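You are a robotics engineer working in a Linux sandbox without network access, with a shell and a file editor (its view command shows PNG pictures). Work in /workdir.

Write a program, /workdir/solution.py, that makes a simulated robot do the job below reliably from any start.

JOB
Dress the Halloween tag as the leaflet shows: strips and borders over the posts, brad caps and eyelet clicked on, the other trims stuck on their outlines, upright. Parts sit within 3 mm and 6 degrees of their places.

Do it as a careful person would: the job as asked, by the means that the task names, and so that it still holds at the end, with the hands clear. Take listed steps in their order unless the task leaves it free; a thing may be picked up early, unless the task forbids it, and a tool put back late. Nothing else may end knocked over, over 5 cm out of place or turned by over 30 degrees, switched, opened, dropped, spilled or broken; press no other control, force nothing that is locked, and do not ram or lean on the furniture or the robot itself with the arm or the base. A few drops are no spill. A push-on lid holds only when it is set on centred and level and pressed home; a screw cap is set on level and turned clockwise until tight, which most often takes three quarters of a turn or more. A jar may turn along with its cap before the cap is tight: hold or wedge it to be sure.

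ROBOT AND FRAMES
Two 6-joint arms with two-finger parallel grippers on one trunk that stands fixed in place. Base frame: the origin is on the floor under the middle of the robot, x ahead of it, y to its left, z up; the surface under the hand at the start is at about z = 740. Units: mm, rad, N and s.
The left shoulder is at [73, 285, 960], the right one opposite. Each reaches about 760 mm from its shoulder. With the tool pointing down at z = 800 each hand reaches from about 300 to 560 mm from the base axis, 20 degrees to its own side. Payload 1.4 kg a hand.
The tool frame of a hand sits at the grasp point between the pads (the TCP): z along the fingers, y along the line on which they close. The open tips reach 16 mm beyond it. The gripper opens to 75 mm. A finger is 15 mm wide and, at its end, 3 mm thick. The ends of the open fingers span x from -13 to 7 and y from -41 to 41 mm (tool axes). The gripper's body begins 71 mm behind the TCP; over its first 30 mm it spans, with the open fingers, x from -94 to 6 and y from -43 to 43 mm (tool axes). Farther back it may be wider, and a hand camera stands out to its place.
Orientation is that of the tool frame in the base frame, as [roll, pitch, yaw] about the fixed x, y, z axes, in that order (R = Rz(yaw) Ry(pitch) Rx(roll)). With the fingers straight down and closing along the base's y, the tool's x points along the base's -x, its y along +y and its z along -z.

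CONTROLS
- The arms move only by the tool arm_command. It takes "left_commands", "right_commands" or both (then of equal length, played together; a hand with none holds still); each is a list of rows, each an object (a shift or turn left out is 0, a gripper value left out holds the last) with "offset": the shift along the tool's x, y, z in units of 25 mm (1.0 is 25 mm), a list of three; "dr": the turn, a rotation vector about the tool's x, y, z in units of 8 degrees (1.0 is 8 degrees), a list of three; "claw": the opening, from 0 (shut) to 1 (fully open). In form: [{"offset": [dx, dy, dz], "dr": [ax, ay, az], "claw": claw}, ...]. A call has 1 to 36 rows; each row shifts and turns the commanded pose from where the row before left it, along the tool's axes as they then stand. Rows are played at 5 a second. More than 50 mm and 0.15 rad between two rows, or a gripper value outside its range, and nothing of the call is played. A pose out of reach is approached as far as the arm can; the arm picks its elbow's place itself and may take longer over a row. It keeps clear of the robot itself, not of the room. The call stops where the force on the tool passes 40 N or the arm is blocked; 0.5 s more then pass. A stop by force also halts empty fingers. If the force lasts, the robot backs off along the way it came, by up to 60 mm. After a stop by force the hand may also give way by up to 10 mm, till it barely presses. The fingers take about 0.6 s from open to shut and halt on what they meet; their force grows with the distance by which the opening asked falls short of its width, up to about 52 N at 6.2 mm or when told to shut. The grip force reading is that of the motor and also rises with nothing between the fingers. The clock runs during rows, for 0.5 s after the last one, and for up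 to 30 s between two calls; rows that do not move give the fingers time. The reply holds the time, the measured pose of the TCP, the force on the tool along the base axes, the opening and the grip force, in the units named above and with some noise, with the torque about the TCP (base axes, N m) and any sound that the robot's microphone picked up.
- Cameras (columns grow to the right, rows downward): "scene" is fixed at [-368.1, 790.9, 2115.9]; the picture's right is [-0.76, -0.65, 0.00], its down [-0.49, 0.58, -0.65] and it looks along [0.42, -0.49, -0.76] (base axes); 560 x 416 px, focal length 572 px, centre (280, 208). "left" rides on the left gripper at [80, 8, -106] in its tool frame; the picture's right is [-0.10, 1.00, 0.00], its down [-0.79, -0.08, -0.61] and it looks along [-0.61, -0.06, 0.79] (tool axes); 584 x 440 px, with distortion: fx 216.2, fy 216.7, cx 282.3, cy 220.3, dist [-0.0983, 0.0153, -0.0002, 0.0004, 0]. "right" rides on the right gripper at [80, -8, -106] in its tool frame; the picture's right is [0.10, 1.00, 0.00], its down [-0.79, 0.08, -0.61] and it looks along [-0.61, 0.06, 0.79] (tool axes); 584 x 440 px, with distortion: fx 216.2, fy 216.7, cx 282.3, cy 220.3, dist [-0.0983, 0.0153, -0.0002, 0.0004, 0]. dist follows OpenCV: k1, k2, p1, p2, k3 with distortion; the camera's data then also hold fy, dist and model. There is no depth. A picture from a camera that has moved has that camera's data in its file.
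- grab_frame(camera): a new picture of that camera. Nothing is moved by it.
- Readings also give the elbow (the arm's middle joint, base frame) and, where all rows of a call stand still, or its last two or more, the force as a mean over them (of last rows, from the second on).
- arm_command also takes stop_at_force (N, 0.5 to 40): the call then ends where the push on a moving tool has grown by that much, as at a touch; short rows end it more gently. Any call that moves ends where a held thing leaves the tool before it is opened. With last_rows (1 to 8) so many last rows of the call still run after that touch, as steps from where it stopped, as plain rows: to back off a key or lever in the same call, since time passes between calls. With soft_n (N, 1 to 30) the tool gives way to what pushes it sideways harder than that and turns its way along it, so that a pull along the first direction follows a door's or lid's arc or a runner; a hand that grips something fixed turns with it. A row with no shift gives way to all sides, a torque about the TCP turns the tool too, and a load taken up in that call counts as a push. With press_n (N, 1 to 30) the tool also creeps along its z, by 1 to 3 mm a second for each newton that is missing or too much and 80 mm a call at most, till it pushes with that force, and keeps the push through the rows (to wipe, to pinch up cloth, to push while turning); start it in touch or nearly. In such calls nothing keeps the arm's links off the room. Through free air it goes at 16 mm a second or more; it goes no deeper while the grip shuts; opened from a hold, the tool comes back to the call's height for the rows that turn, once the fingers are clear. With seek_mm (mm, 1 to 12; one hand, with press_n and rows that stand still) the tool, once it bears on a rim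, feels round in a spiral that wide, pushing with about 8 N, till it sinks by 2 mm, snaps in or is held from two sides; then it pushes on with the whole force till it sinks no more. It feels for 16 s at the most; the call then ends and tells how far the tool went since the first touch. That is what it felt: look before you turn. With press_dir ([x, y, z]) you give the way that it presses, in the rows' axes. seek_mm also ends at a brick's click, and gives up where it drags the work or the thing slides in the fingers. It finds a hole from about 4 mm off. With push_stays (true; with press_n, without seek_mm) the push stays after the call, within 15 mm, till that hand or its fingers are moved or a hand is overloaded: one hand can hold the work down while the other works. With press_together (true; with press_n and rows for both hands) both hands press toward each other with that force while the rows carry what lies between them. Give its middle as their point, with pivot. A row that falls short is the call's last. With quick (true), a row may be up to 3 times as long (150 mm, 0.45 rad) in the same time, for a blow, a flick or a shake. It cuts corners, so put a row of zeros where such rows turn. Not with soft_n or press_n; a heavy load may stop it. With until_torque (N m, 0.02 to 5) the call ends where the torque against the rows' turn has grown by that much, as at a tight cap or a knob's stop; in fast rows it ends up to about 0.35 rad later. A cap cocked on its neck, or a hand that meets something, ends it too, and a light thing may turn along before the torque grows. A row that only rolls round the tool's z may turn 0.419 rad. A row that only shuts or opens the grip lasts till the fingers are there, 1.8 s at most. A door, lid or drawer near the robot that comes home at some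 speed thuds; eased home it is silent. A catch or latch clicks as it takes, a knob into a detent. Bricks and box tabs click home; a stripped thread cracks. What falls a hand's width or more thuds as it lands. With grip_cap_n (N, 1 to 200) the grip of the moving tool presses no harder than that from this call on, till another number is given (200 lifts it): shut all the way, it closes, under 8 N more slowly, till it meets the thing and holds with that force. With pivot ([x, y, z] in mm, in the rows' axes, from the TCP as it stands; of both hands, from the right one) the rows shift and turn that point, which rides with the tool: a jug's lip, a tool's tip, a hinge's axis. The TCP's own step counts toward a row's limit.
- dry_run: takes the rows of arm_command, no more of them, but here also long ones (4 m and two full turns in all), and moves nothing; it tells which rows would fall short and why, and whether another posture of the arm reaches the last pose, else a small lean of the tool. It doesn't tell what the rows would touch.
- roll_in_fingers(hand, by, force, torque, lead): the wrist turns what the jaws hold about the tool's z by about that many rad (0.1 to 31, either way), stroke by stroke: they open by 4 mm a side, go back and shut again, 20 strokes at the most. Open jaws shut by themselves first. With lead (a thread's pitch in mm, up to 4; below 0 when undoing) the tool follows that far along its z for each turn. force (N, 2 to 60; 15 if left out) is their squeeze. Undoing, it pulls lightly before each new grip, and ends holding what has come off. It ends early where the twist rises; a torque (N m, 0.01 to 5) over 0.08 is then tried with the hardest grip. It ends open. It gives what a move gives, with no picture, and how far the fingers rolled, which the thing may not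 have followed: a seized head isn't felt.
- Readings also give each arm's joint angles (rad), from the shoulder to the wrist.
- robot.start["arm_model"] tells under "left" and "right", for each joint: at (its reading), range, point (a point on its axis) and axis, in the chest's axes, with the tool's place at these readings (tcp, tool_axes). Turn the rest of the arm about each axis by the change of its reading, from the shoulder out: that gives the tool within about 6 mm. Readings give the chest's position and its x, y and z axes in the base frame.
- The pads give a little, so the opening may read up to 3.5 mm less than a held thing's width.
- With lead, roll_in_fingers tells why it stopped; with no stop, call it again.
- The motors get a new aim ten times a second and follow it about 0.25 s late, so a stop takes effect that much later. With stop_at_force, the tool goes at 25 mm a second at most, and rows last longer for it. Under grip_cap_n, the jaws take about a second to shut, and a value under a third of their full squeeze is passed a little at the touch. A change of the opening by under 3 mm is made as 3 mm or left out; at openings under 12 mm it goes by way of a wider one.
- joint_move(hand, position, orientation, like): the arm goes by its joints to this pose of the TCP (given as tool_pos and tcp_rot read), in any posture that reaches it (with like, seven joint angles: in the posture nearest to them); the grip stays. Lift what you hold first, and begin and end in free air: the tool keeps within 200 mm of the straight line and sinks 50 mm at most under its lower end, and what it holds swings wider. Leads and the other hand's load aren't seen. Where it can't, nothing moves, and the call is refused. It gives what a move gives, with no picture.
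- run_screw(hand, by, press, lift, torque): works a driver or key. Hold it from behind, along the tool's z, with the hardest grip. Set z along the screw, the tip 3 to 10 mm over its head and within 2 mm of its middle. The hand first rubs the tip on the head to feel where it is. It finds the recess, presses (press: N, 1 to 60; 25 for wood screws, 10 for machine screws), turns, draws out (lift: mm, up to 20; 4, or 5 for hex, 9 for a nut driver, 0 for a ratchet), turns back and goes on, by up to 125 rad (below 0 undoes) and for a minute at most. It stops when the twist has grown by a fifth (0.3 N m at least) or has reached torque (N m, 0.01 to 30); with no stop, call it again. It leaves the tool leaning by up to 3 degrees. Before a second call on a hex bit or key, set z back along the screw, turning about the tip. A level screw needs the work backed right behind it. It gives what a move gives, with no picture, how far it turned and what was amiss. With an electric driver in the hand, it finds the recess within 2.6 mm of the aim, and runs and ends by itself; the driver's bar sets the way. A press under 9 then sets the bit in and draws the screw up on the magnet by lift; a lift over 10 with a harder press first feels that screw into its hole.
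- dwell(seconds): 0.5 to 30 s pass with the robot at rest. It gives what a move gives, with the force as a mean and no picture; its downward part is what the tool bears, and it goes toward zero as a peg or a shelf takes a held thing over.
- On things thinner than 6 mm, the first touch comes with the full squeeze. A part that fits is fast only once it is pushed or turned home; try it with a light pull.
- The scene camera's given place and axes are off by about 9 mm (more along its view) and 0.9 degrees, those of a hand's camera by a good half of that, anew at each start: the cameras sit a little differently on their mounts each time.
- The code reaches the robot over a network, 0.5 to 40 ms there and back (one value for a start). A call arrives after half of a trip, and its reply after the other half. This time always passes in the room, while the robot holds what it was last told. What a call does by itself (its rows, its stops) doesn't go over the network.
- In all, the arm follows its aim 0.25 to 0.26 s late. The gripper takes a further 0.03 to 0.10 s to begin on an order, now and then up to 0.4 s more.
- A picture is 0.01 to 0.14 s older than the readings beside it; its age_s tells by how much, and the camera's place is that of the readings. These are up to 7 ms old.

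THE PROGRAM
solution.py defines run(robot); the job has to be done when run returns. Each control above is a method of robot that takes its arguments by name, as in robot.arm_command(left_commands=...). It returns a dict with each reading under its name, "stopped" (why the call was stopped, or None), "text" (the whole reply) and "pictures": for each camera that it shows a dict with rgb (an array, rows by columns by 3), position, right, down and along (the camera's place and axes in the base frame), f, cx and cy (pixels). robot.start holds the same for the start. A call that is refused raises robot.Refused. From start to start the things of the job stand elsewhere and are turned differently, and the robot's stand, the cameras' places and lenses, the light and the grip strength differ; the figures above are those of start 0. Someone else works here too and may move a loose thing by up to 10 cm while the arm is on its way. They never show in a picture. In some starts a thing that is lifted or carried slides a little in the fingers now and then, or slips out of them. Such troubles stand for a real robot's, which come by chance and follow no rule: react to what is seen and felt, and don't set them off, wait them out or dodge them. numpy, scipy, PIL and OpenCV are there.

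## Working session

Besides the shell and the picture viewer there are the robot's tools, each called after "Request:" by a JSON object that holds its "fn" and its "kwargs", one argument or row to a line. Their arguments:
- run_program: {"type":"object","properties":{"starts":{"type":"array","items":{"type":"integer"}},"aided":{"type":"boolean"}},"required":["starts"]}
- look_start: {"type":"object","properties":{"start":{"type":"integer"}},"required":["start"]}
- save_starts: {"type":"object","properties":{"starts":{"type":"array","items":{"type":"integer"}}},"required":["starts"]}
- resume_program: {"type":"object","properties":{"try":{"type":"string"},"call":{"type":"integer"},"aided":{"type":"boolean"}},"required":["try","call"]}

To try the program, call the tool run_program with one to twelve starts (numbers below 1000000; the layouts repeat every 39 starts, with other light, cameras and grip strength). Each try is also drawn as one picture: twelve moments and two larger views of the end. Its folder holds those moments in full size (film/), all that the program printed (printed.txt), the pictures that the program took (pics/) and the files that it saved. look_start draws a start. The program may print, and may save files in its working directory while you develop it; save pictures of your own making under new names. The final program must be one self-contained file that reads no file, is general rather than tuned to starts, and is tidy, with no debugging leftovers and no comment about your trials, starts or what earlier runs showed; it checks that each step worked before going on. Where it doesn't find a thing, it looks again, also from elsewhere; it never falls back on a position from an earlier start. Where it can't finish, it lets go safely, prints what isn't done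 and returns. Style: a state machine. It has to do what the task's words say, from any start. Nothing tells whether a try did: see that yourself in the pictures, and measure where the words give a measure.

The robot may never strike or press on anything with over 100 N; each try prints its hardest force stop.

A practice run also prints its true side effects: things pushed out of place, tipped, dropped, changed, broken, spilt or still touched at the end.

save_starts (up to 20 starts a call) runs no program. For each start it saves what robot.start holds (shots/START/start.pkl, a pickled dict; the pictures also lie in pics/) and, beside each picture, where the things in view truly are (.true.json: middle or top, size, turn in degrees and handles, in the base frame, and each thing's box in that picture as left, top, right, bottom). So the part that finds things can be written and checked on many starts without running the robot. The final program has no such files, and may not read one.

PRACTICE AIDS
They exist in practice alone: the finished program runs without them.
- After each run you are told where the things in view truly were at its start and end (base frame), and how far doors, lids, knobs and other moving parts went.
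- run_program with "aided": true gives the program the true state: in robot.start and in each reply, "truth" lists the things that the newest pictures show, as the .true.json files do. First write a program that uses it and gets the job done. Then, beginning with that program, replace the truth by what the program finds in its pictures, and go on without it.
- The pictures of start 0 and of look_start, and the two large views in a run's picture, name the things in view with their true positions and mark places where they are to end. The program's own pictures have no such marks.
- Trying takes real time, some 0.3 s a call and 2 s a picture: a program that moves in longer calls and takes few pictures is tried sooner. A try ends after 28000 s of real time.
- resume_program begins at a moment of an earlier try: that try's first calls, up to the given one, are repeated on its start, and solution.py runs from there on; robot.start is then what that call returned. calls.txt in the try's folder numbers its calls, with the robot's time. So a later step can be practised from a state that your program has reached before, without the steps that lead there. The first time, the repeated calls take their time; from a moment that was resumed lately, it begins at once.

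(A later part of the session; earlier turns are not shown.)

```bash
cd /workdir && cat src/d_arm.py; cat dev/trace.py
```

```text
# ---------------------------------------------------------------- one arm

JOINT_LOW = np.array([-2.583, -1.536, 0.035, -1.536, 0.035, -2.059])
JOINT_HIGH = np.array([3.019, 2.059, 3.054, 1.536, 3.107, 2.059])
UPPER_ARM, FOREARM, ELBOW_BEND, WRIST, TOOL = 264.0, 252.24, 0.2402, 74.0, np.array([44.0, 0.0, 166.3])
ELBOW_STEADY, ELBOW_LEAST = 0.8, 0.55                   # a straighter arm wavers, and cannot be steered
TRAIL = np.array([3, 13, 4.3, 2.6, 6, 4]) * 1e-3        # how far friction holds each joint behind its aim
DROOP = np.array([0, 3, 0, 0, 0, 0]) * 1e-3             # how far its weight takes it beyond
RELUCTANCE = np.array([50, 170, 50, 40, 40, 15])        # mm per rad: fine steering spares the stickiest joint
STIFFNESS = np.array([80, 80, 80, 10, 10, 10]) * 1e3    # N mm per rad
ROW_GRAIN = np.array([0.1] * 3 + [0.01 * DEG] * 3)      # the robot rounds each row to these steps
FULL_GAP, FREE_GRIP = 75.0, 200                         # the widest opening; the force that lifts the grip's limit
TAG_GUESS = (465.0, 30.0, 753.0)                        # the middle of the work area, in the base frame
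PLATE_FRONT, PLATE_LEVEL, PLATE_HALF = 163, 817, 42     # what the robot keeps clear round the plate that bears its arms
PLATE = Solid(prism(box(-200, PLATE_FRONT, -380, 380), 800, 850))   # the plate itself, which hides what lies close to it
FINGERTIP = np.array([(0, 0, TIP)])

# What the readings do not tell: one vector of errors, learnt from pictures of the tag.
OFFSET, PLAY, SAG, BASE, MOUNT = slice(0, 6), slice(6, 12), slice(12, 15), slice(15, 21), slice(21, 27)
ERROR_SIZES = np.r_[[0.04] * 6, [0.0015] * 6, [0.004] * 3, [80, 80, 10], [0.02, 0.02, 0.08], [3.5, 3.5, 6], [0.006] * 3]


def spin(axis, angle):
    c, s = math.cos(angle), math.sin(angle)
    return np.array([[[1, 0, 0], [0, c, -s], [0, s, c]], [[c, 0, s], [0, 1, 0], [-s, 0, c]],
                     [[c, -s, 0], [s, c, 0], [0, 0, 1]]][axis])


def tool_turn(yaw, tilt=0.0, roll=0.0):
    """Fingers down, then leant: tilt swings them away from the camera, roll lowers one of them."""
    return spin(2, yaw) @ spin(0, roll) @ spin(1, -tilt) @ np.diag([-1.0, 1.0, -1.0])


def links(sign, q):
    """The tool's pose in the base frame, and each joint's axis and a point on it."""
    turn = spin(2, sign * q[0])
    points, axes = [np.array([60.0, -300.0 * sign, 960.0])], [sign * EZ] + [turn[:, 1]] * 3
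    points.append(points[0] + 20 * turn[:, 0])
    for angle, link in zip(q[1:4], ((0, 0, UPPER_ARM), (-60, 0, 245), (0, 0, WRIST))):
        turn = turn @ spin(1, angle)
        points.append(points[-1] + turn @ link)
    axes.append(sign * turn[:, 0])
    turn = turn @ spin(0, sign * (q[4] - math.pi / 2)) @ spin(2, sign * q[5])
    return frame(points[-1] + turn @ TOOL, turn), np.array(axes + [sign * turn[:, 2]]), np.array(points + points[-1:])


def joints_of(sign, pose):
    """Joint angles for a tool pose in the base frame, or None when the arm is too short."""
    wrist = pose[:3, 3] - pose[:3, :3] @ TOOL - (60.0, -300.0 * sign, 960.0)
    heading = math.atan2(wrist[1], wrist[0])
    turn = spin(2, -heading) @ pose[:3, :3]
    pitch = (math.atan2(turn[0, 2], turn[2, 2]) + 1) % (2 * math.pi) - 1
    out, up = math.hypot(wrist[0], wrist[1]) - WRIST * math.sin(pitch) - 20, wrist[2] - WRIST * math.cos(pitch)
    bend = (out * out + up * up - UPPER_ARM ** 2 - FOREARM ** 2) / (2 * UPPER_ARM * FOREARM)
    if abs(bend) > 1:
        return None
    elbow = math.acos(bend)
    shoulder = math.atan2(out, up) - math.atan2(FOREARM * math.sin(elbow), UPPER_ARM + FOREARM * bend)
    return np.array([sign * heading, shoulder, elbow + ELBOW_BEND, pitch - shoulder - elbow - ELBOW_BEND,
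                     math.pi / 2 - sign * math.asin(np.clip(turn[1, 2], -1, 1)),
                     sign * math.atan2(turn[1, 0], turn[1, 1])])


def meets_plate(tool, margin):
    """Whether a hand with this pose in the base frame comes within the margin of the robot's plate."""
    hull = carry(tool, HAND_HULL)
    return ((hull[:, 0] < PLATE_FRONT + margin) & (abs(hull[:, 2] - PLATE_LEVEL) < PLATE_HALF)).any()


def weight_on_joints(q):
    """Rough gravity torque on shoulder, elbow and wrist, N m."""
    lean = np.sin(np.cumsum(q[1:4]) - (0, ELBOW_BEND, 0))
    return np.cumsum((lean * (8.5, 5.0, 1.0))[::-1])[::-1]


@functools.lru_cache(64)
def about_shoulder(sign, *six):
    hub = frame((60.0, -300.0 * sign, 960.0))
    return hub @ twist(np.array(six)) @ inv(hub)


def camera_given(picture):
    u, _, v = np.linalg.svd(np.array([picture["right"], picture["down"], picture["along"]]).T)
    return frame(picture["position"], u @ v)


class Setback(Exception):
    """Something has not gone as planned."""


class Arm:
    """Moves one hand to true poses in the tag's frame, and learns its own errors from what it sees."""

    def __init__(self, robot, side):
        self.robot, self.side, self.sign = robot, side, -1 if side == "left" else 1
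        self.q, self.lag = None, np.zeros(6)
        self.aim_known = self.parked = self.snapped = self.taught = False
        self.note(robot.start)
        self.aim, self.commanded = self.q, links(self.sign, self.q)[0]
        self.given_mount = inv(self.commanded) @ camera_given(robot.start["pictures"][side])
        self.start_over(inv(frame(TAG_GUESS)))

    def start_over(self, from_base):
        """Forget what was learnt, and begin from this guess of the base frame."""
        self.from_base, self.errors, self.cov = from_base, np.zeros(len(ERROR_SIZES)), np.diag(ERROR_SIZES ** 2)
        self.see_fingers(self.robot.start["pictures"][self.side], self.robot.start[self.side + "_finger_gap"])

    def note(self, reply):
        side = self.side
        self.reply = reply
        self.gap = reply[side + "_finger_gap"]
        self.snapped |= any(line.startswith("heard") and "snap" in line for line in reply.get("text", "").splitlines())
        self.moved_to(frame(reply[side + "_tool_pos"], Rotation.from_euler("xyz", reply[side + "_tcp_rot"]).as_matrix()))

    def moved_to(self, reading):
        """Take a new reading; the play of each joint is forgotten as it turns."""
        q = joints_of(self.sign, reading)
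        if q is None:
            q = np.delete(self.reply[self.side + "_joint angles"], 2)
        if self.q is not None:
            keep, turned = np.ones(len(self.errors)), abs(q - self.q)
            keep[PLAY] = np.exp(-turned / 0.3 - np.minimum(turned * 2, 0.01))
            self.lag *= math.exp(-turned.max() / 0.15)
            self.errors *= keep
            self.cov = self.cov * np.outer(keep, keep) + np.diag((1 - keep ** 2) * ERROR_SIZES ** 2)
        self.q = q

    def joint_errors(self, q, errors):
        return errors[OFFSET] + errors[PLAY] + np.r_[0, errors[SAG] * weight_on_joints(q), 0, 0]

    def base(self, errors=None):
        """The base frame as this arm finds it."""
        return self.from_base @ about_shoulder(self.sign, *(self.errors if errors is None else errors)[BASE])

    def pose_at(self, q, errors=None):
        errors = self.errors if errors is None else errors
        return self.base(errors) @ links(self.sign, q + self.joint_errors(q, errors))[0]

    def mount(self, errors=None):
        return self.given_mount @ twist((self.errors if errors is None else errors)[MOUNT])

    @property
    def pose(self):
        return self.pose_at(self.q)

    def joints_for(self, pose, margin=0.0):
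        """The readings at which the tool truly has this pose, or None where it is out of reach."""
        tool = inv(self.base()) @ pose
        q = joints_of(self.sign, tool)
        if q is None:
            return None
        q = q - self.joint_errors(q, self.errors)
        if (q < JOINT_LOW + margin).any() or (q > JOINT_HIGH - margin).any() or q[2] < ELBOW_LEAST - 0.15 + 2 * margin:
            return None
        if tool[0, 3] < 380 and (meets_plate(tool, 200 * margin - 12) or meets_plate(links(self.sign, q)[0], 200 * margin)):
            return None
        return q

    def rates(self, points, q):
        """How points that ride with the tool move with each joint: points by axes by joints."""
        tool, axes, pivots = links(self.sign, q)
        return np.cross(axes, carry(tool, points)[:, None] - pivots).transpose(0, 2, 1)

    def sees_past_plate(self, tool, point):
        """Whether the camera has a clear sight of a point when the tool has this pose."""
        eye, point = carry(inv(self.base()), np.array([(tool @ self.mount())[:3, 3], point]))
        return not PLATE.hides(eye, point[None], 12.0)[0]

    def blockers(self, tool):
        return hand_blockers(tool, self.gap) + [(PLATE, self.base())]

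    def camera(self, errors=None):
        return self.pose_at(self.q, errors) @ self.mount(errors)

    def doubt(self, place):
        """For a pose that follows from the errors: its rates of change with them, and its covariance."""
        back, steps = inv(place(self.errors)), ERROR_SIZES * 1e-3
        rate = np.array([untwist(back @ place(self.errors + step)) for step in np.diag(steps)]).T / steps
        return rate, rate @ self.cov @ rate.T + spread(0.1, 0.03)

    def learn(self, place, pose, cov):
        """Take in that such a pose has turned out to be this one, with this covariance."""
        rate, doubt = self.doubt(place)
        gain = self.cov @ rate.T @ np.linalg.inv(doubt)
        for _ in range(3):
            self.errors = self.errors + gain @ untwist(inv(place(self.errors)) @ pose)
        self.cov = self.cov - gain @ (doubt - cov) @ gain.T

    def snap(self):
        view = View(self.robot.grab_frame(camera=self.side)["pictures"][self.side])
        view.pose = self.camera()
        view.hand = self.blockers(self.pose)
        return view

    def see_fingers(self, picture, gap):
        """Learn how the camera sits on its mount from the open fingers in its picture."""
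        def place(errors):
            return inv(self.mount(errors))

        view, shape, doubt = View(picture), finger_shape(gap), self.doubt(place)[1]
        guess = place(self.errors)
        fit = max((view.fit(shape, guess, doubt, 14, frame(EZ * depth) @ guess) for depth in (0, -7, 7)),
                  key=lambda fit: fit.score)
        if fit.score > 0.45:
            self.learn(place, fit.pose, fit.cov)

    def see_tag(self, view, search=False, learn=True):
        """Correct the view's pose, and the errors, by the tag in the picture."""
        def place(errors):
            return inv(self.camera(errors))

        doubt = self.doubt(place)[1]
        reach = np.clip(2 + 2 * math.sqrt(doubt[:3, :3].trace()), 4, 10)
        starts = [None]
        if search:
            starts += [view.fit(TAG_BODY, pose, spread(15, 4), 10).pose for z in (0, 22, -22)
                       for pose in view.scan(TAG_BODY, np.zeros(2), search, z, np.arange(-15, 16, 3) * DEG, 3.0)]
        fit = max((view.fit(TAG, np.eye(4), doubt, reach if start is None else 4, start) for start in starts),
                  key=lambda fit: fit.count)
        if fit.score < (0.56 if search else 0.48) or fit.count < (150 if search else 40):
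            return None
        correction = inv(fit.pose)
        if learn:
            self.learn(place, inv(correction @ view.pose), fit.cov)
        view.pose = correction @ view.pose
        view.hand = self.blockers(view.pose @ inv(self.mount()))
        return fit

    def rows_to(self, goals, gap=None):
        """Rows through these joint aims, as finely as the robot takes them, and the pose that they lead to."""
        rows, pose = [], self.commanded
        for q in goals:
            step = untwist(inv(pose) @ links(self.sign, q)[0])
            step = np.round(step / ROW_GRAIN) * ROW_GRAIN
            rows.append({"offset": (step[:3] / 25).tolist(), "dr": (step[3:] / (8 * DEG)).tolist()})
            pose = pose @ twist(step)
        if gap is not None:
            rows[0]["claw"] = float(np.clip(gap / FULL_GAP, 0, 1))
        return rows, pose

    def allows(self, goals, gap):
        """Whether the robot itself would let the arm go through these joint angles."""
        rows = self.rows_to(goals[::-1 - len(goals) // 36][::-1], gap)[0]
        try:
            return "every row is in reach" in self.robot.dry_run(**{self.side + "_commands": rows})["text"]
        except self.robot.Refused:
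            return False

    def play(self, aims, gap=None, **options):
        """Send the arm through these joint aims, in steps that keep within a row's limits."""
        steps, self.parked = [], False
        for start, end in zip((self.aim, *aims), aims):
            whole = untwist(inv(links(self.sign, start)[0]) @ links(self.sign, end)[0])
            count = int(max(norm(whole[:3]) / 42, norm(whole[3:]) / 0.128, abs(end - start).max() / 0.16)) + 1
            steps += list(np.linspace(start, end, count + 1)[1:])
        while steps:
            (rows, commanded), aim, steps = self.rows_to(steps[:36], gap), steps[:36][-1], steps[36:]
            self.note(self.robot.arm_command(**{self.side + "_commands": rows}, **options))
            self.aim, self.commanded = aim, commanded
            if self.reply["stopped"]:
                self.aim, self.commanded, self.aim_known = self.q, links(self.sign, self.q)[0], False
                raise Setback(self.reply["stopped"])

    def renew_aim(self):
        """At the start and after a stop, tell the robot the aim in full.  For free air only."""
        if not self.aim_known:
            with contextlib.suppress(self.robot.Refused):
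                self.note(self.robot.joint_move(hand=self.side, position=self.commanded[:3, 3].tolist(),
                                                orientation=Rotation.from_matrix(self.commanded[:3, :3]).as_euler("xyz").tolist()))
                self.aim_known = not self.reply["stopped"]

    def follow(self, goals, gap=None, rest=0):
        """Go through these joint angles, each joint aiming ahead by what its friction costs."""
        path = np.array([self.q, *goals])
        index = np.arange(len(path))
        ahead = path[np.minimum(index + 2, index[-1])] - path[np.maximum(index - 2, 0)]
        aims = path - DROOP + self.lag + TRAIL * np.clip(ahead / 3e-3, -1, 1)
        self.play([*aims, *[aims[-1]] * rest], gap)

    def glide(self, *poses, pitch=2.5, gap=None, rest=0):
        """Go straight from pose to pose, so many mm a row, as far as they are in reach."""
        goals = []
        for start, end in zip((self.pose, *poses), poses):
            count = int(max(norm(end[:3, 3] - start[:3, 3]) / pitch, norm(rotvec(inv(start) @ end)) / 0.06)) + 1
            goals += [self.joints_for(blend(start, end, (k + 1) / count)) for k in range(count)]
        self.follow([q for q in goals if q is not None] or [self.q], gap, rest)

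    def miss(self, pose, points):
        """How far points of the tool are from where this pose puts them: sideways and in height."""
        apart = carry(self.pose, points) - carry(pose, points)
        return np.linalg.norm(apart[:, :2], axis=1).max(), abs(apart[:, 2]).max()

    def steer(self, pose, points=FINGERTIP, sideways=1.0, height=1.0, tries=4):
        """Correct the pose in small steps until these points of the tool are close enough."""
        points = np.r_[points, points.mean(0) + 10 * np.r_[np.eye(3), -np.eye(3)]]
        for _ in range(tries):
            if (np.array(self.miss(pose, points[:-6])) < (sideways, height)).all():
                return
            wanted = (carry(pose, points) - carry(self.pose, points)).ravel()
            rates = (self.base()[:3, :3] @ self.rates(points, self.q)).reshape(-1, 6)
            step = np.linalg.solve(rates.T @ rates + np.diag(RELUCTANCE ** 2) * len(points), rates.T @ wanted)
            goal = self.q + step
            self.follow([goal])
            self.lag = np.clip(self.lag + 0.35 * (goal - self.q), -TRAIL / 2, TRAIL / 2)

    def settle(self, pose, points, sideways, height):
        """Steer, then take the lead off the aim, so that the hand stays where it is."""
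        for _ in range(3):
            self.steer(pose, points, sideways, height)
            self.play([self.q])
            if (np.array(self.miss(pose, points)) < (sideways + 0.5, height + 0.7)).all():
                return

    def push(self, point, forces):
        """Press down at this point of the tool with each force in turn: the soft joints are the spring."""
        give = -self.rates(np.array([point]), self.q)[0, 2] / STIFFNESS
        self.play([self.q + give * force for force in forces])

    def grip(self, gap, force=None):
        options = {} if force is None else {"grip_cap_n": force}
        self.play([self.aim] * (1 if gap or force == FREE_GRIP else 3), gap, **options)


# ---- development wrapper
import os,re,sys,time,pickle,builtins,traceback
np.set_printoptions(precision=1,suppress=True,linewidth=220)
LOGF=open('trace.txt','w'); VIEWS=[]; SUM=[]; T0=time.time(); CTX={}
def log(*a): builtins.print(*a,file=LOGF,flush=True)
def print(*a): log('!!',*a); SUM.append(' '.join(map(str,a))[:150])
def ytr(T):
    y=T[:3,1]; roll=math.asin(y[2]); yaw=math.atan2(-y[0],y[1]); M=(spin(2,yaw)@spin(0,roll)).T@T[:3,:3]; return '%d/%d/%d'%(round(yaw/DEG),round(math.atan2(M[0,2],-M[2,2])/DEG),round(roll/DEG))
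def six(T): return untwist(T)*(1,1,1,57.3,57.3,57.3)
class Robo:
    def __init__(s,r): s.r=r; s.start=r.start; s.Refused=r.Refused; s.n=0; s.t=0; s.truth=None
    def __getattr__(s,name):
        def call(**k):
            if time.time()-T0>LIMIT: raise TimeoutError
            s.n+=1; t=time.time(); r=getattr(s.r,name)(**k)
            if r.get('truth') and name=='grab_frame': s.truth=r['truth']
            if name in('arm_command','joint_move'):
                dt=r['t']-s.t; s.t=r['t']; h=[l for l in r['text'].splitlines() if l.startswith('heard')]
                if h or r['stopped']: log('   call',s.n,h,r['stopped'])
                if time.time()-t>25*dt+20: log('   SLOW call',s.n,'%.0f s for %.1f'%(time.time()-t,dt))
            if name=='dry_run' and 'every row is in reach' not in r['text']: log('   dry',r['text'][:300])
            return r
        return call
def wrap(cls,name,after):
    f=getattr(cls,name)
    def g(s,*a,**k):
        r=f(s,*a,**k); after(s,r,*a,**k); return r
    setattr(cls,name,g)
def truth_of(job,item):
    if not job.robot.truth or 'org' not in CTX: return ''
    T=[(norm(np.array(t['centre'])-CTX['org']-item.middle),t) for t in job.robot.truth if t['name'].split()[-1]==item.kind.name.split()[-1]]
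    if not T: return ''
    t=min(T,key=first)[1]; mid=EZ*(11 if item.kind is EYELET else item.kind.height/2)
    return 'TRUE-est %s yaw %d tilt %d'%(np.array(t['centre'])-CTX['org']-carry(item.pose,mid),t['yaw'],t['tilt'])
def after_look(job,view,*a,**k):
    VIEWS.append(dict(n=job.robot.n,side=job.arm.side,state=CTX['state'],pose=view.pose.copy(),focal=view.focal,centre=view.centre,dist=view.dist,mount=job.arm.mount(),gap=job.arm.gap,tool=job.arm.pose,anchored=view.anchored,q=job.arm.q.copy(),errors=job.arm.errors.copy(),from_base=job.arm.from_base,given_mount=job.arm.given_mount,learn=(a[0] if a else k.get('learn',True)),
        items=[(i.kind.name,i.pose.copy(),i.placed) for i in job.bench.items],held=job.hold and job.item.kind.name,fits=[]))
    log('   look #%d %s tag=%s tool %s %s'%(job.robot.n,job.arm.side[0],CTX.get('tag'),job.arm.pose[:3,3],ytr(job.arm.pose)))
wrap(Job,'look',after_look)
_st=Arm.see_tag
def see_tag(s,view,*a,**k):
    before=view.pose@inv(s.mount()); f=_st(s,view,*a,**k); d=carry(view.pose@inv(s.mount()),(0,0,TIP))-carry(before,(0,0,TIP))
    CTX['tag']=f and '%.2f/%d d%s'%(f.score,f.count,d); return f
Arm.see_tag=see_tag
def after_fit(b,f,view,item,cov,slack):
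    if VIEWS: VIEWS[-1]['fits'].append((item.kind.name,f.pose.copy(),f.score,f.count))
    log('     fit %s %.2f/%.2f/%d moved %s -> %s lean %.1f yaw %.1f'%(item.kind.name,f.score,f.weakest,f.count,f.pose[:3,3]-item.pose[:3,3],f.pose[:3,3],lean_of(f.pose)/DEG,yaw_of(f.pose)/DEG))
wrap(Bench,'fit',after_fit)
wrap(Bench,'confirm',lambda b,r,view,item:log('     confirm',r,item.kind.name,item.pose[:3,3],'lean %.0f yaw %.0f'%(lean_of(item.pose)/DEG,(math.atan2(item.pose[1,2],item.pose[0,2]) if item.kind.round else yaw_of(item.pose))/DEG),truth_of(CTX['job'],item)))
wrap(Job,'see_hold',lambda j,r,*a,**k:log('     hold',r,six(j.hold.pose)[:3],'anchors',carry(j.item.pose,j.item.kind.anchors)[:2].ravel(),'gap',j.arm.gap,truth_of(j,j.item)))
wrap(Job,'fault',lambda j,r,view,place:log('     fault',place.kind.name,r and round(r,2),truth_of(j,place.item or j.item)))
_steer=Arm.steer
def steer(s,pose,points=FINGERTIP,*a):
    n=s.robot.n; m=s.miss(pose,points); _steer(s,pose,points,*a); log('     steer %d: %s -> %s'%(s.robot.n-n,np.array(m),np.array(s.miss(pose,points))))
Arm.steer=steer
def state_wrap(name):
    f=getattr(Job,name)
    def g(j):
        CTX['state']=name; CTX['job']=j; x=''
        if name=='approach': p=j.plan; x='%s %s at %s %s gap %.0f cost %.1f to %s %s'%(j.item.kind.name,p.arm.side,p.pick.tool[:3,3],ytr(p.pick.tool),p.pick.gap,p.cost,p.place.fix.name,p.place.pose[:3,3])
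        if name in('seat','lay'): x='goal %s %s open %.0f'%(j.goal[:3,3],ytr(j.goal@inv(j.hold.pose)),j.opening)
        if name=='choose': x=' '.join('%s(%d,%d,%d)'%(i.kind.name[:3],*i.pose[:2,3],lean_of(i.pose)/DEG) for i in j.bench.items if i.kind.round and not i.placed); x=x*(x!=CTX.get('x')); CTX['x']=x or CTX.get('x')
        log('[%d t%.0f r%.0f c%.0f] %s %s'%(j.robot.n,j.robot.t,time.time()-T0,time.process_time(),name.upper(),x)); return f(j)
    setattr(Job,name,g)
MOVES=[]
_play=Arm.play
def play(s,aims,gap=None,**k):
    d=dict(n=s.robot.n,side=s.side,q0=s.q.copy(),aim0=s.aim.copy(),aims=np.array(aims),state=CTX.get('state'),gap=s.gap,t0=s.robot.t); MOVES.append(d); t=time.time()
    try: _play(s,aims,gap,**k)
    finally: d.update(q1=s.q.copy(),real=time.time()-t,t1=s.robot.t,force=s.reply[s.side+'_force'],stopped=s.reply.get('stopped'))
Arm.play=play
_choose=Job.choose
def choose(j):
    todo=[p for p in j.places if p.item is None]
    if todo and todo[0].tries>=DEVTRIES:
        print('DEV skip',todo[0].kind.name); j.places.remove(todo[0]); SKIPPED.append(todo[0].kind.name)
    return _choose(j)
Job.choose=choose; SKIPPED=[]; DEVTRIES=9
for st in State:
    if st is not State.DONE: state_wrap(st.name.lower())
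LIMIT=5200
def run(robot):
    m=re.search(r'start(\d+)',os.getcwd()); sys.path.insert(0,'/workdir/tools')
    if m and robot.start.get('truth'):
        from lay import ORG
        CTX['org']=ORG[int(m.group(1))%39]
    job=Job(Robo(robot)); CTX['start']=int(m.group(1)) if m else 0
    if 'setup' in globals(): setup(job,CTX['start'])
    try: job.run()
    except TimeoutError: SUM.insert(0,'TIMEOUT')
    except Exception: log(traceback.format_exc()); SUM.append(traceback.format_exc()[-600:])
    finally:
        pickle.dump(VIEWS,open('views.pkl','wb')); pickle.dump(MOVES,open('moves.pkl','wb'))
        builtins.print('\n'.join([k+(' x%d'%SUM.count(k))*(SUM.count(k)>1) for k in dict.fromkeys(SUM)][:10])); builtins.print('calls %d sim %.0f real %.0f cpu %.0f'%(job.robot.n,job.robot.t,time.time()-T0,time.process_time()),'tries',[p.tries for p in job.places])
```

```bash
cd /workdir && for s in 555 550; do echo "=== $s"; awk '/APPROACH bone/{f=1} f{print} /APPROACH brad/{if(f)exit}' runs/049_start$s/trace.txt | grep -v "steer\|SLOW" | cut -c1-170 | head -110; done
```

```text
=== 555
[112 t135 r202 c17] APPROACH bone border left at [ 32.8 262.8  15.2] -90/48/10 gap 34 cost 15.5 to POSTS [76.  0.  3.]
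   look #115 l tag=0.62/88 d[-0.8 -1.4 -0.9] tool [ 32.  256.2  42.3] -90/22/10
     confirm True bone border [ 35.  232.2   2.9] lean 0 yaw 0 
[115 t150 r217 c18] REACH 
   look #118 l tag=0.65/94 d[-0.5 -0.6 -1.1] tool [ 31.  264.4  35. ] -90/48/9
     fit bone border 0.72/0.68/158 moved [ 0.4  2.3 -0.9] -> [ 35.4 234.5   2.1] lean 0.1 yaw -0.1
   look #123 l tag=None tool [ 32.3 266.7  14.8] -90/47/10
     fit bone border 0.59/0.54/111 moved [ 0.2  1.8 -0.8] -> [ 35.6 236.3   2.1] lean 0.4 yaw -0.1
[126 t163 r234 c19] GRIP 
   call 128 [] stopped in row 4 (left hand): the held thing left the tool; the commanded pose is now the measured one
!! Setback in grip: stopped in row 4 (left hand): the held thing left the tool; the commanded pose is now the measured one
[128 t167 r240 c19] RECOVER 
[131 t170 r243 c19] CHOOSE 
[131 t170 r243 c19] SEARCH 
   look #134 l tag=0.70/106 d[0.5 0.6 0.2] tool [ 14.2 297.6  47.8] -68/20/0
[134 t174 r248 c19] CHOOSE 
[134 t174 r258 c28] APPROACH bone border left at [ 36.7 237.2  14.5] -95/48/13 gap 34 cost 22.6 to POSTS [76.  0.  3.]
   look #137 l tag=0.74/95 d[-0.1 -0.3  0.2] tool [ 35.9 232.   43. ] -95/22/13
     confirm True bone border [ 39.9 230.2   2.9] lean 0 yaw -6 
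[137 t187 r269 c29] APPROACH bone border left at [ 40.1 254.1  15.2] -96/48/10 gap 34 cost 20.4 to POSTS [76.  0.  3.]
   look #140 l tag=0.70/92 d[-0.3 -0.4  0.2] tool [ 39.3 247.6  43.8] -96/22/10
     confirm True bone border [ 39.6 232.1   2.9] lean 0 yaw -5 
[140 t192 r276 c31] REACH 
   look #143 l tag=0.61/88 d[-0.1 -0.2 -0.6] tool [ 37.6 238.4  38.4] -95/48/13
     fit bone border 0.73/0.70/170 moved [ 0.7  1.9 -0.7] -> [ 40.3 234.    2.2] lean 0.2 yaw -5.6
   look #147 l tag=0.78/49 d[-0.1 -0.1 -0.1] tool [ 37.2 239.5  14.9] -95/48/13
     fit bone border 0.64/0.64/134 moved [-0.1  1.  -1. ] -> [ 40.2 235.    1.8] lean 0.0 yaw -5.5
[149 t202 r287 c31] GRIP 
   call 150 [] stopped in row 3 (left hand): the held thing left the tool; the commanded pose is now the measured one
!! Setback in grip: stopped in row 3 (left hand): the held thing left the tool; the commanded pose is now the measured one
[150 t204 r290 c31] RECOVER 
[153 t208 r293 c31] CHOOSE 
[153 t208 r303 c41] APPROACH bone border left at [ 38.  240.1  14.5] -95/48/13 gap 34 cost 25.0 to POSTS [76.  0.  3.]
   look #156 l tag=0.72/95 d[ 0.1 -0.   0.1] tool [ 37.3 236.4  41.5] -95/22/13
     confirm True bone border [ 44.6 229.7  -0.2] lean 35 yaw -0 
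[156 t221 r335 c62] CHOOSE 
!! No bone border is in reach; looking again.
   look #160 l tag=None tool [  5.5 182.2  47.6] 51/20/0
     confirm True bone border [ 43.  231.7   0.6] lean 43 yaw 1 
[160 t262 r397 c84] CHOOSE 
!! DEV skip bone border
!! No pumpkin border is in reach; looking again.
   look #163 l tag=0.92/206 d[-0.3 -1.2  0.1] tool [ 36.6 239.6  47.2] -8/20/0
     confirm True pumpkin border [ 98.8 230.8   2.9] lean 1 yaw 1 
[163 t269 r414 c88] CHOOSE 
!! No pumpkin border is in reach; looking again.
   look #166 l tag=0.92/202 d[ 0.  -0.5  0.5] tool [ 36.2 240.5  47.2] -8/20/0
     confirm True pumpkin border [ 99.5 230.7   2.8] lean 1 yaw 1 
[166 t274 r424 c91] CHOOSE 
!! DEV skip pumpkin border
[166 t274 r424 c91] APPROACH brad cap left at [-114.8 -137.4   13.5] -45/39/0 gap 30 cost 6.0 to CLICK [76. 50.  6.]
=== 550
[101 t126 r189 c18] APPROACH bone border left at [ 33.6 262.6  14.7] -90/44/7 gap 34 cost 11.8 to POSTS [76.  0.  3.]
   look #104 l tag=0.56/76 d[-0.2 -0.4 -0.7] tool [ 32.4 257.   38.6] -90/22/7
     confirm True bone border [ 34.9 230.8   2.9] lean 0 yaw -0 
[104 t144 r205 c20] REACH 
   look #107 l tag=0.61/87 d[-0.1 -0.2 -0.4] tool [ 31.8 262.9  35.9] -90/43/7
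     fit bone border 0.69/0.60/154 moved [ 0.5  1.4 -0.6] -> [ 35.3 232.2   2.3] lean 0.5 yaw -0.1
   look #111 l tag=0.60/44 d[-0.5 -0.2 -0.5] tool [ 33.7 264.8  15.1] -90/44/7
     fit bone border 0.58/0.46/115 moved [-0.2  2.  -0.6] -> [ 35.1 234.1   2.3] lean 0.4 yaw 0.2
[113 t156 r217 c20] GRIP 
   look #117 l tag=0.66/64 d[-0.4  0.  -1. ] tool [ 34.  266.2  35.4] -90/44/7
     fit bone border 0.45/0.35/72 moved [ 0.6 -1.3  0.8] -> [ 36.  233.5  24.1] lean 0.2 yaw 1.8
     fit bone border 0.50/0.50/81 moved [ 0.9 -5.1  0.4] -> [ 36.3 229.6  23.6] lean 1.3 yaw 2.1
     hold True [-18.2   0.9  34. ] anchors [ 34.5 279.6  23.2  38.1 179.6  24.1] gap 19.4 
[117 t161 r223 c20] CARRY 
   look #120 l tag=0.74/336 d[0.3 1.1 0.6] tool [75.  37.  44.7] -92/43/12
     fit bone border 0.53/0.46/80 moved [-0.1  0.1 -0.2] -> [77.2  0.5 32.8] lean 6.2 yaw 0.1
     fit bone border 0.56/0.51/82 moved [-0.   0.8 -0.1] -> [77.2  1.2 32.9] lean 6.0 yaw 0.1
     hold True [-18.    0.8  34.1] anchors [ 77.1  50.5  32.7  77.2 -49.5  32.8] gap 19.4 
[120 t166 r231 c20] SEAT goal [76.   0.   6.1] -92/44/12 open 27
   look #122 l tag=0.68/223 d[-0.4  0.1 -0. ] tool [73.4 37.5 25.8] -92/43/12
     fit bone border 0.53/0.48/79 moved [ 0.  -0.   0.1] -> [75.7  1.  13.8] lean 6.1 yaw 0.0
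     fit bone border 0.54/0.48/84 moved [0.  2.8 0.5] -> [75.6  3.8 14.3] lean 7.5 yaw 0.1
     hold True [-18.    0.9  34. ] anchors [ 75.6  51.   13.8  75.7 -49.   13.8] gap 19.4 
   look #127 l tag=0.70/201 d[ 0.2  0.2 -0.1] tool [73.6 36.  21.3] -92/44/12
     fit bone border 0.54/0.50/80 moved [ 0.  -0.   0.2] -> [76.  -0.5  9.7] lean 6.0 yaw 0.1
     fit bone border 0.56/0.54/82 moved [0.1 1.  0.4] -> [76.1  0.5  9.9] lean 6.9 yaw 0.2
     hold True [-18.1   0.9  34. ] anchors [ 76.   49.5   9.2  76.  -50.5  10.2] gap 19.4 
   look #129 l tag=0.68/179 d[ 0.4 -0.1  0.1] tool [73.5 37.9 17.9] -92/43/12
     fit bone border 0.43/0.40/72 moved [-0.7 -0.3  1.2] -> [75.7  0.9  7.3] lean 6.9 yaw 0.4
     fit bone border 0.46/0.37/72 moved [0.3 2.1 2.3] -> [76.7  3.3  8.5] lean 5.9 yaw -0.6
     hold True [-18.1   1.7  30.9] anchors [ 77.4  53.3   6.7  76.  -46.6  10.3] gap 19.4 
   look #132 l tag=0.68/235 d[ 0.3  0.3 -0.7] tool [73.2 35.2 24. ] -91/41/13
     fit bone border 0.58/0.55/92 moved [-0.6  0.1 -0.4] -> [76.   1.1 13. ] lean 6.5 yaw 0.6
     fit bone border 0.59/0.59/94 moved [-0.7 -3.1 -1.2] -> [75.9 -2.1 12.3] lean 7.3 yaw 0.5
     hold True [-17.9   1.   31. ] anchors [ 75.6  51.1  12.2  76.4 -48.9  13.9] gap 19.4 
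   look #138 l tag=0.70/233 d[ 0.  -0.4  1.1] tool [74.8 33.5 23.1] -92/41/13
     fit bone border 0.53/0.52/85 moved [-0.2  0.1 -0.4] -> [77.2 -0.8 12.5] lean 6.9 yaw 0.0
     fit bone border 0.55/0.55/86 moved [-0.1 -1.7 -0.8] -> [77.3 -2.6 12.1] lean 7.4 yaw 0.1
     hold True [-17.6   0.7  31.3] anchors [ 77.2  49.2  12.7  77.3 -50.8  12.4] gap 19.4 
   look #140 l tag=0.69/228 d[-0.2 -1.   1.3] tool [74.7 34.8 22.9] -91/41/13
     fit bone border 0.54/0.53/90 moved [-0.1  0.  -0. ] -> [76.8 -0.  12.5] lean 7.0 yaw 0.0
     fit bone border 0.57/0.57/89 moved [-0.  0. -0.] -> [76.9 -0.  12.5] lean 7.7 yaw 0.1
     hold True [-17.6   0.6  31.3] anchors [ 76.8  50.   12.7  76.9 -50.   12.3] gap 19.4 
   look #147 l tag=0.69/251 d[-0.2 -0.3  0.1] tool [73.5 32.2 25.5] -92/41/12
     fit bone border 0.53/0.53/88 moved [-0.  0. -0.] -> [75.7 -1.7 13.9] lean 6.1 yaw -0.1
     fit bone border 0.55/0.55/87 moved [0.1 1.5 0.4] -> [75.8 -0.2 14.3] lean 7.1 yaw 0.0
     hold True [-17.6   0.6  31.3] anchors [ 75.8  48.3  14.   75.6 -51.7  13.8] gap 19.4 
   look #149 l tag=0.68/229 d[-0.1 -0.4  0.9] tool [74.2 32.  23.2] -91/41/12
     fit bone border 0.52/0.52/88 moved [-0.1  0.  -0.1] -> [76.3 -2.3 12.5] lean 6.1 yaw -0.0
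     fit bone border 0.55/0.53/90 moved [-0.   0.  -0.1] -> [76.4 -2.3 12.5] lean 6.8 yaw 0.0
     hold True [-17.5   0.5  31.3] anchors [ 76.3  47.7  12.5  76.3 -52.3  12.5] gap 19.4 
   look #151 l tag=0.69/232 d[ 0.2 -0.6  1. ] tool [73.  32.8 22.9] -91/41/11
     fit bone border 0.55/0.55/93 moved [-0.  0.  0.] -> [75.3 -1.6 12.2] lean 6.1 yaw -0.1
     fit bone border 0.56/0.56/94 moved [ 0.  -0.3 -0.1] -> [75.3 -1.9 12.1] lean 6.8 yaw -0.2
     hold True [-17.5   0.5  31.3] anchors [ 75.4  48.4  12.4  75.2 -51.6  11.9] gap 19.4 
   look #158 l tag=0.67/233 d[-1.1 -0.9 -0.4] tool [73.3 34.6 24. ] -91/41/11
     fit bone border 0.56/0.55/95 moved [-0.1 -0.   0.2] -> [75.3  0.7 12.5] lean 5.7 yaw -0.1
     fit bone border 0.57/0.57/95 moved [-0.1 -0.7  0.1] -> [75.3  0.1 12.3] lean 6.2 yaw -0.1
     hold True [-17.7   0.5  31.2] anchors [ 75.4  50.7  12.5  75.2 -49.3  12.4] gap 19.4 
   look #168 l tag=0.70/229 d[-0.  -0.4  0.6] tool [74.7 34.7 23.3] -91/42/11
     fit bone border 0.55/0.51/93 moved [-0.   0.  -0.3] -> [76.9  0.4 12.4] lean 6.4 yaw 0.1
     fit bone border 0.56/0.54/96 moved [-0.1 -2.5 -0.9] -> [76.8 -2.2 11.9] lean 6.9 yaw -0.1
     hold True [-17.4   0.4  31.4] anchors [ 76.8  50.4  12.6  77.  -49.6  12.3] gap 19.4 
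   look #170 l tag=0.61/191 d[ 0.9 -0.5  2.3] tool [72.9 36.6 19.2] -91/41/11
     fit bone border 0.61/0.57/105 moved [-0.3 -0.1  0.2] -> [75.8  2.3  9.9] lean 6.2 yaw -0.2
     fit bone border 0.60/0.57/104 moved [-0.3 -2.3 -0.2] -> [75.8  0.   9.4] lean 6.5 yaw -0.3
     hold True [-17.7   0.1  31.2] anchors [ 75.9  52.3  10.2  75.7 -47.7   9.6] gap 19.4 
   look #175 l tag=0.71/243 d[ 0.2  0.5 -0.7] tool [75.7 34.2 23.8] -90/42/11
     fit bone border 0.51/0.51/87 moved [ 0.2  0.  -0.1] -> [78.   0.2 12.5] lean 5.8 yaw 0.5
     fit bone border 0.53/0.53/89 moved [ 0.4 -0.3 -0.2] -> [78.2 -0.2 12.5] lean 6.0 yaw 0.6
     hold True [-17.6   0.3  31.3] anchors [ 77.6  50.2  12.5  78.4 -49.8  12.6] gap 19.4 
   look #185 l tag=0.70/229 d[-0.1 -0.2  0.2] tool [77.4 34.  23.7] -91/42/12
     fit bone border 0.53/0.49/89 moved [ 0. -0. -0.] -> [79.5 -0.3 12.9] lean 6.5 yaw 0.1
     fit bone border 0.54/0.49/90 moved [ 0.  -1.1 -0.3] -> [79.5 -1.4 12.6] lean 6.7 yaw 0.0
     hold True [-17.5   0.4  31.4] anchors [ 79.5  49.7  12.8  79.6 -50.3  12.9] gap 19.4 
   look #187 l tag=0.69/217 d[ 0.7 -0.2  1.6] tool [74.7 35.2 21.9] -91/42/11
     fit bone border 0.52/0.50/88 moved [-0.2 -0.  -0. ] -> [77.4  1.  12.1] lean 6.1 yaw -0.0
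     fit bone border 0.53/0.54/93 moved [-0.4 -1.8 -0.5] -> [77.2 -0.7 11.7] lean 6.4 yaw -0.2
     hold True [-17.6   0.2  31.4] anchors [ 77.4  51.   12.5  77.4 -49.   11.7] gap 19.4 
   look #190 l tag=0.68/236 d[-0.3 -0.2 -0.4] tool [72.4 34.5 25. ] -90/43/11
     fit bone border 0.54/0.50/91 moved [-0.  0. -0.] -> [74.4  0.3 14. ] lean 5.9 yaw -0.0
     fit bone border 0.57/0.50/100 moved [-0.1 -2.2 -0.5] -> [74.3 -2.  13.5] lean 5.4 yaw -0.3
     hold True [-17.6   0.1  31.4] anchors [ 74.5  50.3  13.7  74.4 -49.7  14.4] gap 19.4 
   look #192 l tag=0.69/216 d[ 0.4 -0.3  1.4] tool [72.5 33.9 21.8] -91/43/11
     fit bone border 0.51/0.51/85 moved [ 0.   0.1 -0.3] -> [74.9 -0.5 12. ] lean 6.0 yaw -0.1
     fit bone border 0.52/0.52/87 moved [ 0.  -0.1 -0.3] -> [74.9 -0.6 11.9] lean 6.0 yaw -0.1
     hold True [-17.3   0.1  31.5] anchors [ 75.   49.5  12.1  74.9 -50.5  11.9] gap 19.4 
   look #194 l tag=0.67/211 d[ 0.4 -0.3  1.3] tool [72.1 34.4 21.8] -91/42/11
     fit bone border 0.52/0.51/86 moved [0. 0. 0.] -> [74.5  0.  11.9] lean 6.1 yaw -0.1
     fit bone border 0.54/0.53/89 moved [0.  0.3 0.1] -> [74.6  0.3 11.9] lean 7.2 yaw -0.0
     hold True [-17.4   0.1  31.5] anchors [ 74.6  50.   12.1  74.5 -50.   11.7] gap 19.4 
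   look #201 l tag=0.69/239 d[-0.2 -1.   1.1] tool [74.8 36.2 29.4] -90/43/11
     fit bone border 0.54/0.47/91 moved [-0.1 -0.   0.2] -> [76.7  2.  18.6] lean 6.7 yaw -0.1
     fit bone border 0.56/0.50/98 moved [-0.5 -4.2 -0.8] -> [76.4 -2.2 17.7] lean 7.0 yaw -0.7
     hold True [-17.5   0.   31.4] anchors [ 76.9  52.   18.   76.5 -48.   19.3] gap 19.4 
   look #211 l tag=0.68/211 d[-0.1  0.1  0.1] tool [75.8 36.1 23.4] -90/43/11
     fit bone border 0.51/0.49/85 moved [ 0.2  0.  -0.2] -> [78.   2.  12.4] lean 6.4 yaw 0.2
     fit bone border 0.52/0.49/87 moved [ 0.2 -1.2 -0.5] -> [78.   0.8 12.2] lean 6.6 yaw 0.2
     hold True [-17.3   0.1  31.5] anchors [ 77.8  52.   12.5  78.2 -48.   12.4] gap 19.4 
   look #213 l tag=0.68/206 d[0.8 0.4 0.8] tool [72.8 36.3 21.7] -90/42/11
     fit bone border 0.52/0.48/86 moved [-0.   0.  -0.1] -> [75.6  2.7 11.1] lean 5.8 yaw 0.2
     fit bone border 0.52/0.48/85 moved [-0.   0.9  0.1] -> [75.6  3.6 11.2] lean 5.8 yaw 0.2
     hold True [-17.2   0.1  31.6] anchors [ 75.4  52.7  11.6  75.9 -47.3  10.5] gap 19.4 
   look #220 l tag=0.67/226 d[ 0.9  1.3 -0.1] tool [74.9 33.  23.5] -90/43/11
     fit bone border 0.52/0.50/86 moved [-0.1  0.  -0.1] -> [76.9 -1.1 12.4] lean 6.0 yaw 0.0
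     fit bone border 0.52/0.49/86 moved [-0.2 -1.9 -0.4] -> [76.9 -3.  12. ] lean 5.4 yaw -0.1
     hold True [-17.2  -0.1  31.6] anchors [ 76.8  48.9  12.6  76.9 -51.1  12.2] gap 19.4 
   look #230 l tag=0.70/214 d[0.4 0.2 0.4] tool [73.8 31.  22.6] -90/44/11
     fit bone border 0.49/0.47/79 moved [-0.   0.  -0.2] -> [76.1 -3.  12. ] lean 6.3 yaw -0.1
     fit bone border 0.50/0.47/81 moved [-0.  -1.1 -0.4] -> [76.  -4.2 11.8] lean 6.1 yaw -0.1
```

```bash
cd /workdir && sed -n 1,224p src/b_kit.py | cut -c1-220 | grep -n "BONES\|PUMPK\|STANDS\|def border\|STRIP\|class Kind" ; sed -n '/^class Kind/,/^STANDS/p' src/b_kit.py | cut -c1-200 | head -120
```

```text
57:class Kind:
181:STRIP, BONES, PUMPKINS, CAT, BAT = strip_kind(), bone_kind(), pumpkin_kind(), cat_kind(), bat_kind()
187:TWO_FACED = (STRIP, BONES, POISON)      # these look much the same when turned half round
class Kind:
    """A sort of part.  Its own frame lies at the middle of its underside, x toward the tag's top."""
    name: str
    shape: Shape
    outline: np.ndarray
    height: float
    grips: list = field(default_factory=list)       # x, y, heading of the closing line (degrees), width
    hue: tuple = None                               # its strongest colour
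    bodies: list = None                             # the room that it takes, as convex bodies
    wall: tuple = None                              # the heights between which the pads can hold it
    tips: float = 2.0                               # how far the fingertips stay above its underside
    squeeze: float = 15.0                           # N
    anchors: np.ndarray = None                      # the points that must meet their place: holes, stem or corners

    def __post_init__(self):
        self.bodies = self.bodies or [Solid(prism(self.outline, 0, self.height))]
        self.corners = np.concatenate([body.corners for body in self.bodies])
        self.radius = float(np.linalg.norm(self.outline, axis=1).max())
        self.round = not self.grips
        self.middle = EZ * self.height / 2
        self.wall = self.wall or (0, self.height)
        if self.anchors is None:
            self.anchors = np.zeros((1, 3)) if self.round else at_height(ring(self.radius * 0.7, 4), 0)

    def filling(self):
        """Points all through the part."""
        axes = [np.arange(low, high, 2.0) for low, high in zip(self.corners.min(0), self.corners.max(0))]
        grid = np.stack(np.meshgrid(*axes), -1).reshape(-1, 3)
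        return np.concatenate([self.corners, *(grid[body.depth(grid) < 0.01] for body in self.bodies)])


TAG_OUTLINE = mirrored(120, 36, 96, 60, -120, 60)
POSTS, POST_HEIGHT, EYELET_HOLE = pairs(76, 50, 76, -50, -100, 50, -100, -50), 11.5, (104, 0)
STARS = np.array([(11 * i, 11 * j + 5.5 * (i % 2)) for i in range(-10, 11) for j in range(-5, 6 - i % 2)])
STARS = STARS[STARS[:, 0] + abs(STARS[:, 1]) < 150]
PLAQUE = mirrored(14.1, 0, 11.9, 17.5, 0, 15.0, -11.9, 17.5, -14.1, 0)
BOTTLE = mirrored(17.4, 6, 15.7, 10.2, 11.5, 11.8, -3.5, 11.8, -7.6, 10.2, -9.3, 6, -9.8, 3, -15.5, 3, -16.2, 5,
                  -17.6, 5)[:, ::-1]
TAG_LINES = [box(7, 59, -37.1, 37.1), PLAQUE + (-20, 20.5), BOTTLE + (-20, -20.5),
             *(ring(11.1, 32, (-59, y)) for y in (28, 0, -28))]
TAG = Shape([*(edge(line, 0, LIGHT, 4, width=1.0, room=12) for line in TAG_LINES), dots(STARS, 3.0, 4.5)],
            [edge(TAG_OUTLINE, 0, DARK, 6)], contrast=0.07, foot=BOARD_Z)
TAG_BODY = Shape([edge(TAG_OUTLINE, 0, DARK, 6)], contrast=0.12)


def holes(*centres):
    return [edge(ring(2.85, 16, centre), 3, DARK, 1.5, room=4) for centre in centres]


def strip_kind():
    outline = box(-102, 102, -7, 7)
    ends = edge(outline, 3, ORANGE, 1.5)
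    shape = Shape(holes((88, 0), (-88, 0)), [edge(outline, 3, ORANGE, 4), ends[abs(ends[:, 0]) > 101]], contrast=0.1)
    return Kind("strip", shape, outline, 3, [(x, 0, 90, 14) for x in (0, -25, 25)], ORANGE_HUE, tips=-0.7,
                anchors=np.array([88 * EX, -88 * EX]))


def bone_kind():
    bone = union(pairs(-4.3, 7.6, 0.1, 8.8, 4.3, -7.6, -0.1, -8.8),
                 *(ring(2.9, 24, np.multiply(centre, side)) for centre in ((-0.5, 8.7), (-3.7, 7.8)) for side in (1, -1)))
    outline = union(box(-7.5, 7.5, -60, 60), *(ring(5, 24, (x, y * 8.9)) for x in (-5, 5) for y in range(-4, 5)))
    shape = Shape([*(edge(bone + (0, y), 3, LIGHT, room=4) for y in (27, 0, -27)), *holes((0, 50), (0, -50))],
                  [edge(outline, 3, -RED, 2.5)])
    grips = [(0, y, 0, 20) for y in (0, 18, -18, 27, -27)] + [(0, y, 0, 15) for y in (51, -51)]
    return Kind("bone border", shape, outline, 3, grips, PURPLE_HUE, tips=-1.0, anchors=np.array([50 * EY, -50 * EY]))


def pumpkin_kind():
    wide = mirrored(4.2, 0, 3.6, 5.8, 0.3, 9.3, -4, 10.6, -8, 9.7, -11.2, 6.6, -12.3, 0)
    tall = mirrored(7.4, 0, 7.1, 4, 4, 7, -2, 8.4, -7, 7.6, -11, 4.7, -12.3, 0)
    outline = np.r_[pairs(15.3, -29, 13.7, 15, 10.5, 36), mirrored(6.6, 38, 6.6, 60, -9.2, 60, -9.2, 40, -14.3, 40)]
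    rim = edge(outline, 3, -RED, 2.5)
    bodies = np.concatenate([edge(body + (0, y), 3, RED, room=5)
                             for body, y in ((wide, 28.6), (tall, 9.5), (wide, -9.4), (tall, -28.7))])
    clear = (abs(bodies[:, 7]) < 0.8) | (abs(bodies[:, 1]) > 35)
    eyes = [edge(ring(1, 12) * (2.6, 1.5) + (-0.1, y), 3, -RED, room=3) for y in (12.5, 6.4, -25.6, -31.6)]
    shape = Shape([bodies[clear], *eyes, *holes((0, 50), (0, -50))], [rim[abs(rim[:, 1]) > 41]])
    grips = [(0, y, 0, 29) for y in (9, -29)] + [(-1.3, y, 0, 16) for y in (51, -51)]
    return Kind("pumpkin border", shape, outline, 3, grips, ORANGE_HUE, tips=-1.0, anchors=np.array([50 * EY, -50 * EY]))


def cat_kind():
    cat = pairs(7.8, -13.2, 5.2, -16.3, 5.3, -20, 7.8, -23.3, 0, -23.8, -3.4, -22, -7, -25, -12, -26.2, -17.7, -25.3,
                -18, -27.3, -21.1, -27.3, -21.1, -11.2, -17.7, -11.2, -17.4, -12.7, -12, -11.8, -7, -13, -3.5, -15.4, 0, -12.8)
    moon = pairs(21, 22.3, 21, 26.5, 18, 30.6, 13, 32.2, 8, 30.7, 5, 26.5, 4.7, 23, 5.8, 20, 8.3, 17.4, 7.8, 22, 10, 25.3,
                 14, 26.7, 18, 25.6)
    outline = box(-27, 27, -38, 38)
    shape = Shape([edge(cat, 5, DARK, 1.5), edge(moon, 5, LIGHT, 3, room=4), edge(box(-24.6, 24.6, -35.4, 35.4), 5, -ORANGE, 4)],
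                  [edge(outline, 5, ORANGE, 4)], contrast=0.1)
    return Kind("cat picture", shape, outline, 5, [(0, y, 0, 54) for y in (0, 14, -14, 26, -26)], ORANGE_HUE, tips=1.5)


def bat_kind():
    outline = mirrored(6, 2.7, 3.3, 3, 3.3, 6, 5.5, 9, -0.5, 17.5, -1, 12.7, -4.5, 10.2, -3.3, 7.3, -5.7, 4.2, -6.1, 0)
    shape = Shape(rim=[edge(outline, 7, DARK, 1.2)], contrast=0.25, foot=2.5)
    return Kind("bat", shape, outline, 7, [(0, 0, 0, 12), (0, 0, 90, 35)])


def label_kind(name, face, tint, grips, hue=None):
    outline = face * (np.ptp(face, axis=0) + 1.8) / np.ptp(face, axis=0)
    return Kind(name, Shape([edge(face, 7, tint, 1.5)], contrast=0.25), outline, 7, grips, hue)


def rosette_kind(name, tint, hue):
    shape = Shape([edge(ring(4.55), 12, CREAM, 1.2, room=6)], solids=[Solid(lathe((11.6, 3), (11.6, 10.5)), tint)])
    return Kind(name, shape, ring(11.6), 13, hue=hue, wall=(3, 11), tips=3.5,
                bodies=[Solid(lathe((8.5, 0), (11.6, 3), (11.6, 10.5), (4.5, 13)))])


def cap_kind():
    body = Solid(lathe((7.8, 0), (7.8, 7.5), (6.3, 10.1), (3.5, 11.5), (0.1, 12)), GOLD)
    shape = Shape(beneath=[edge(ring(2.9), 0, DARK, 1.2, room=4)], solids=[body])
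    return Kind("brad cap", shape, ring(8), 12, hue=GOLD_HUE, bodies=[body], wall=(0, 9), tips=2.5, squeeze=30)


def eyelet_kind():
    solids = [Solid(lathe((8.8, 0), (8.8, 8)), GOLD), Solid(lathe((3.3, -4.5), (4.3, -3.3), (4.3, 0)), GOLD),
              Solid(lathe((2.6, 8.5), (9.3, 25)), GREY)]
    bodies = [*solids[:2], Solid(lathe((2.6, 8.5), (8.4, 25)))]
```

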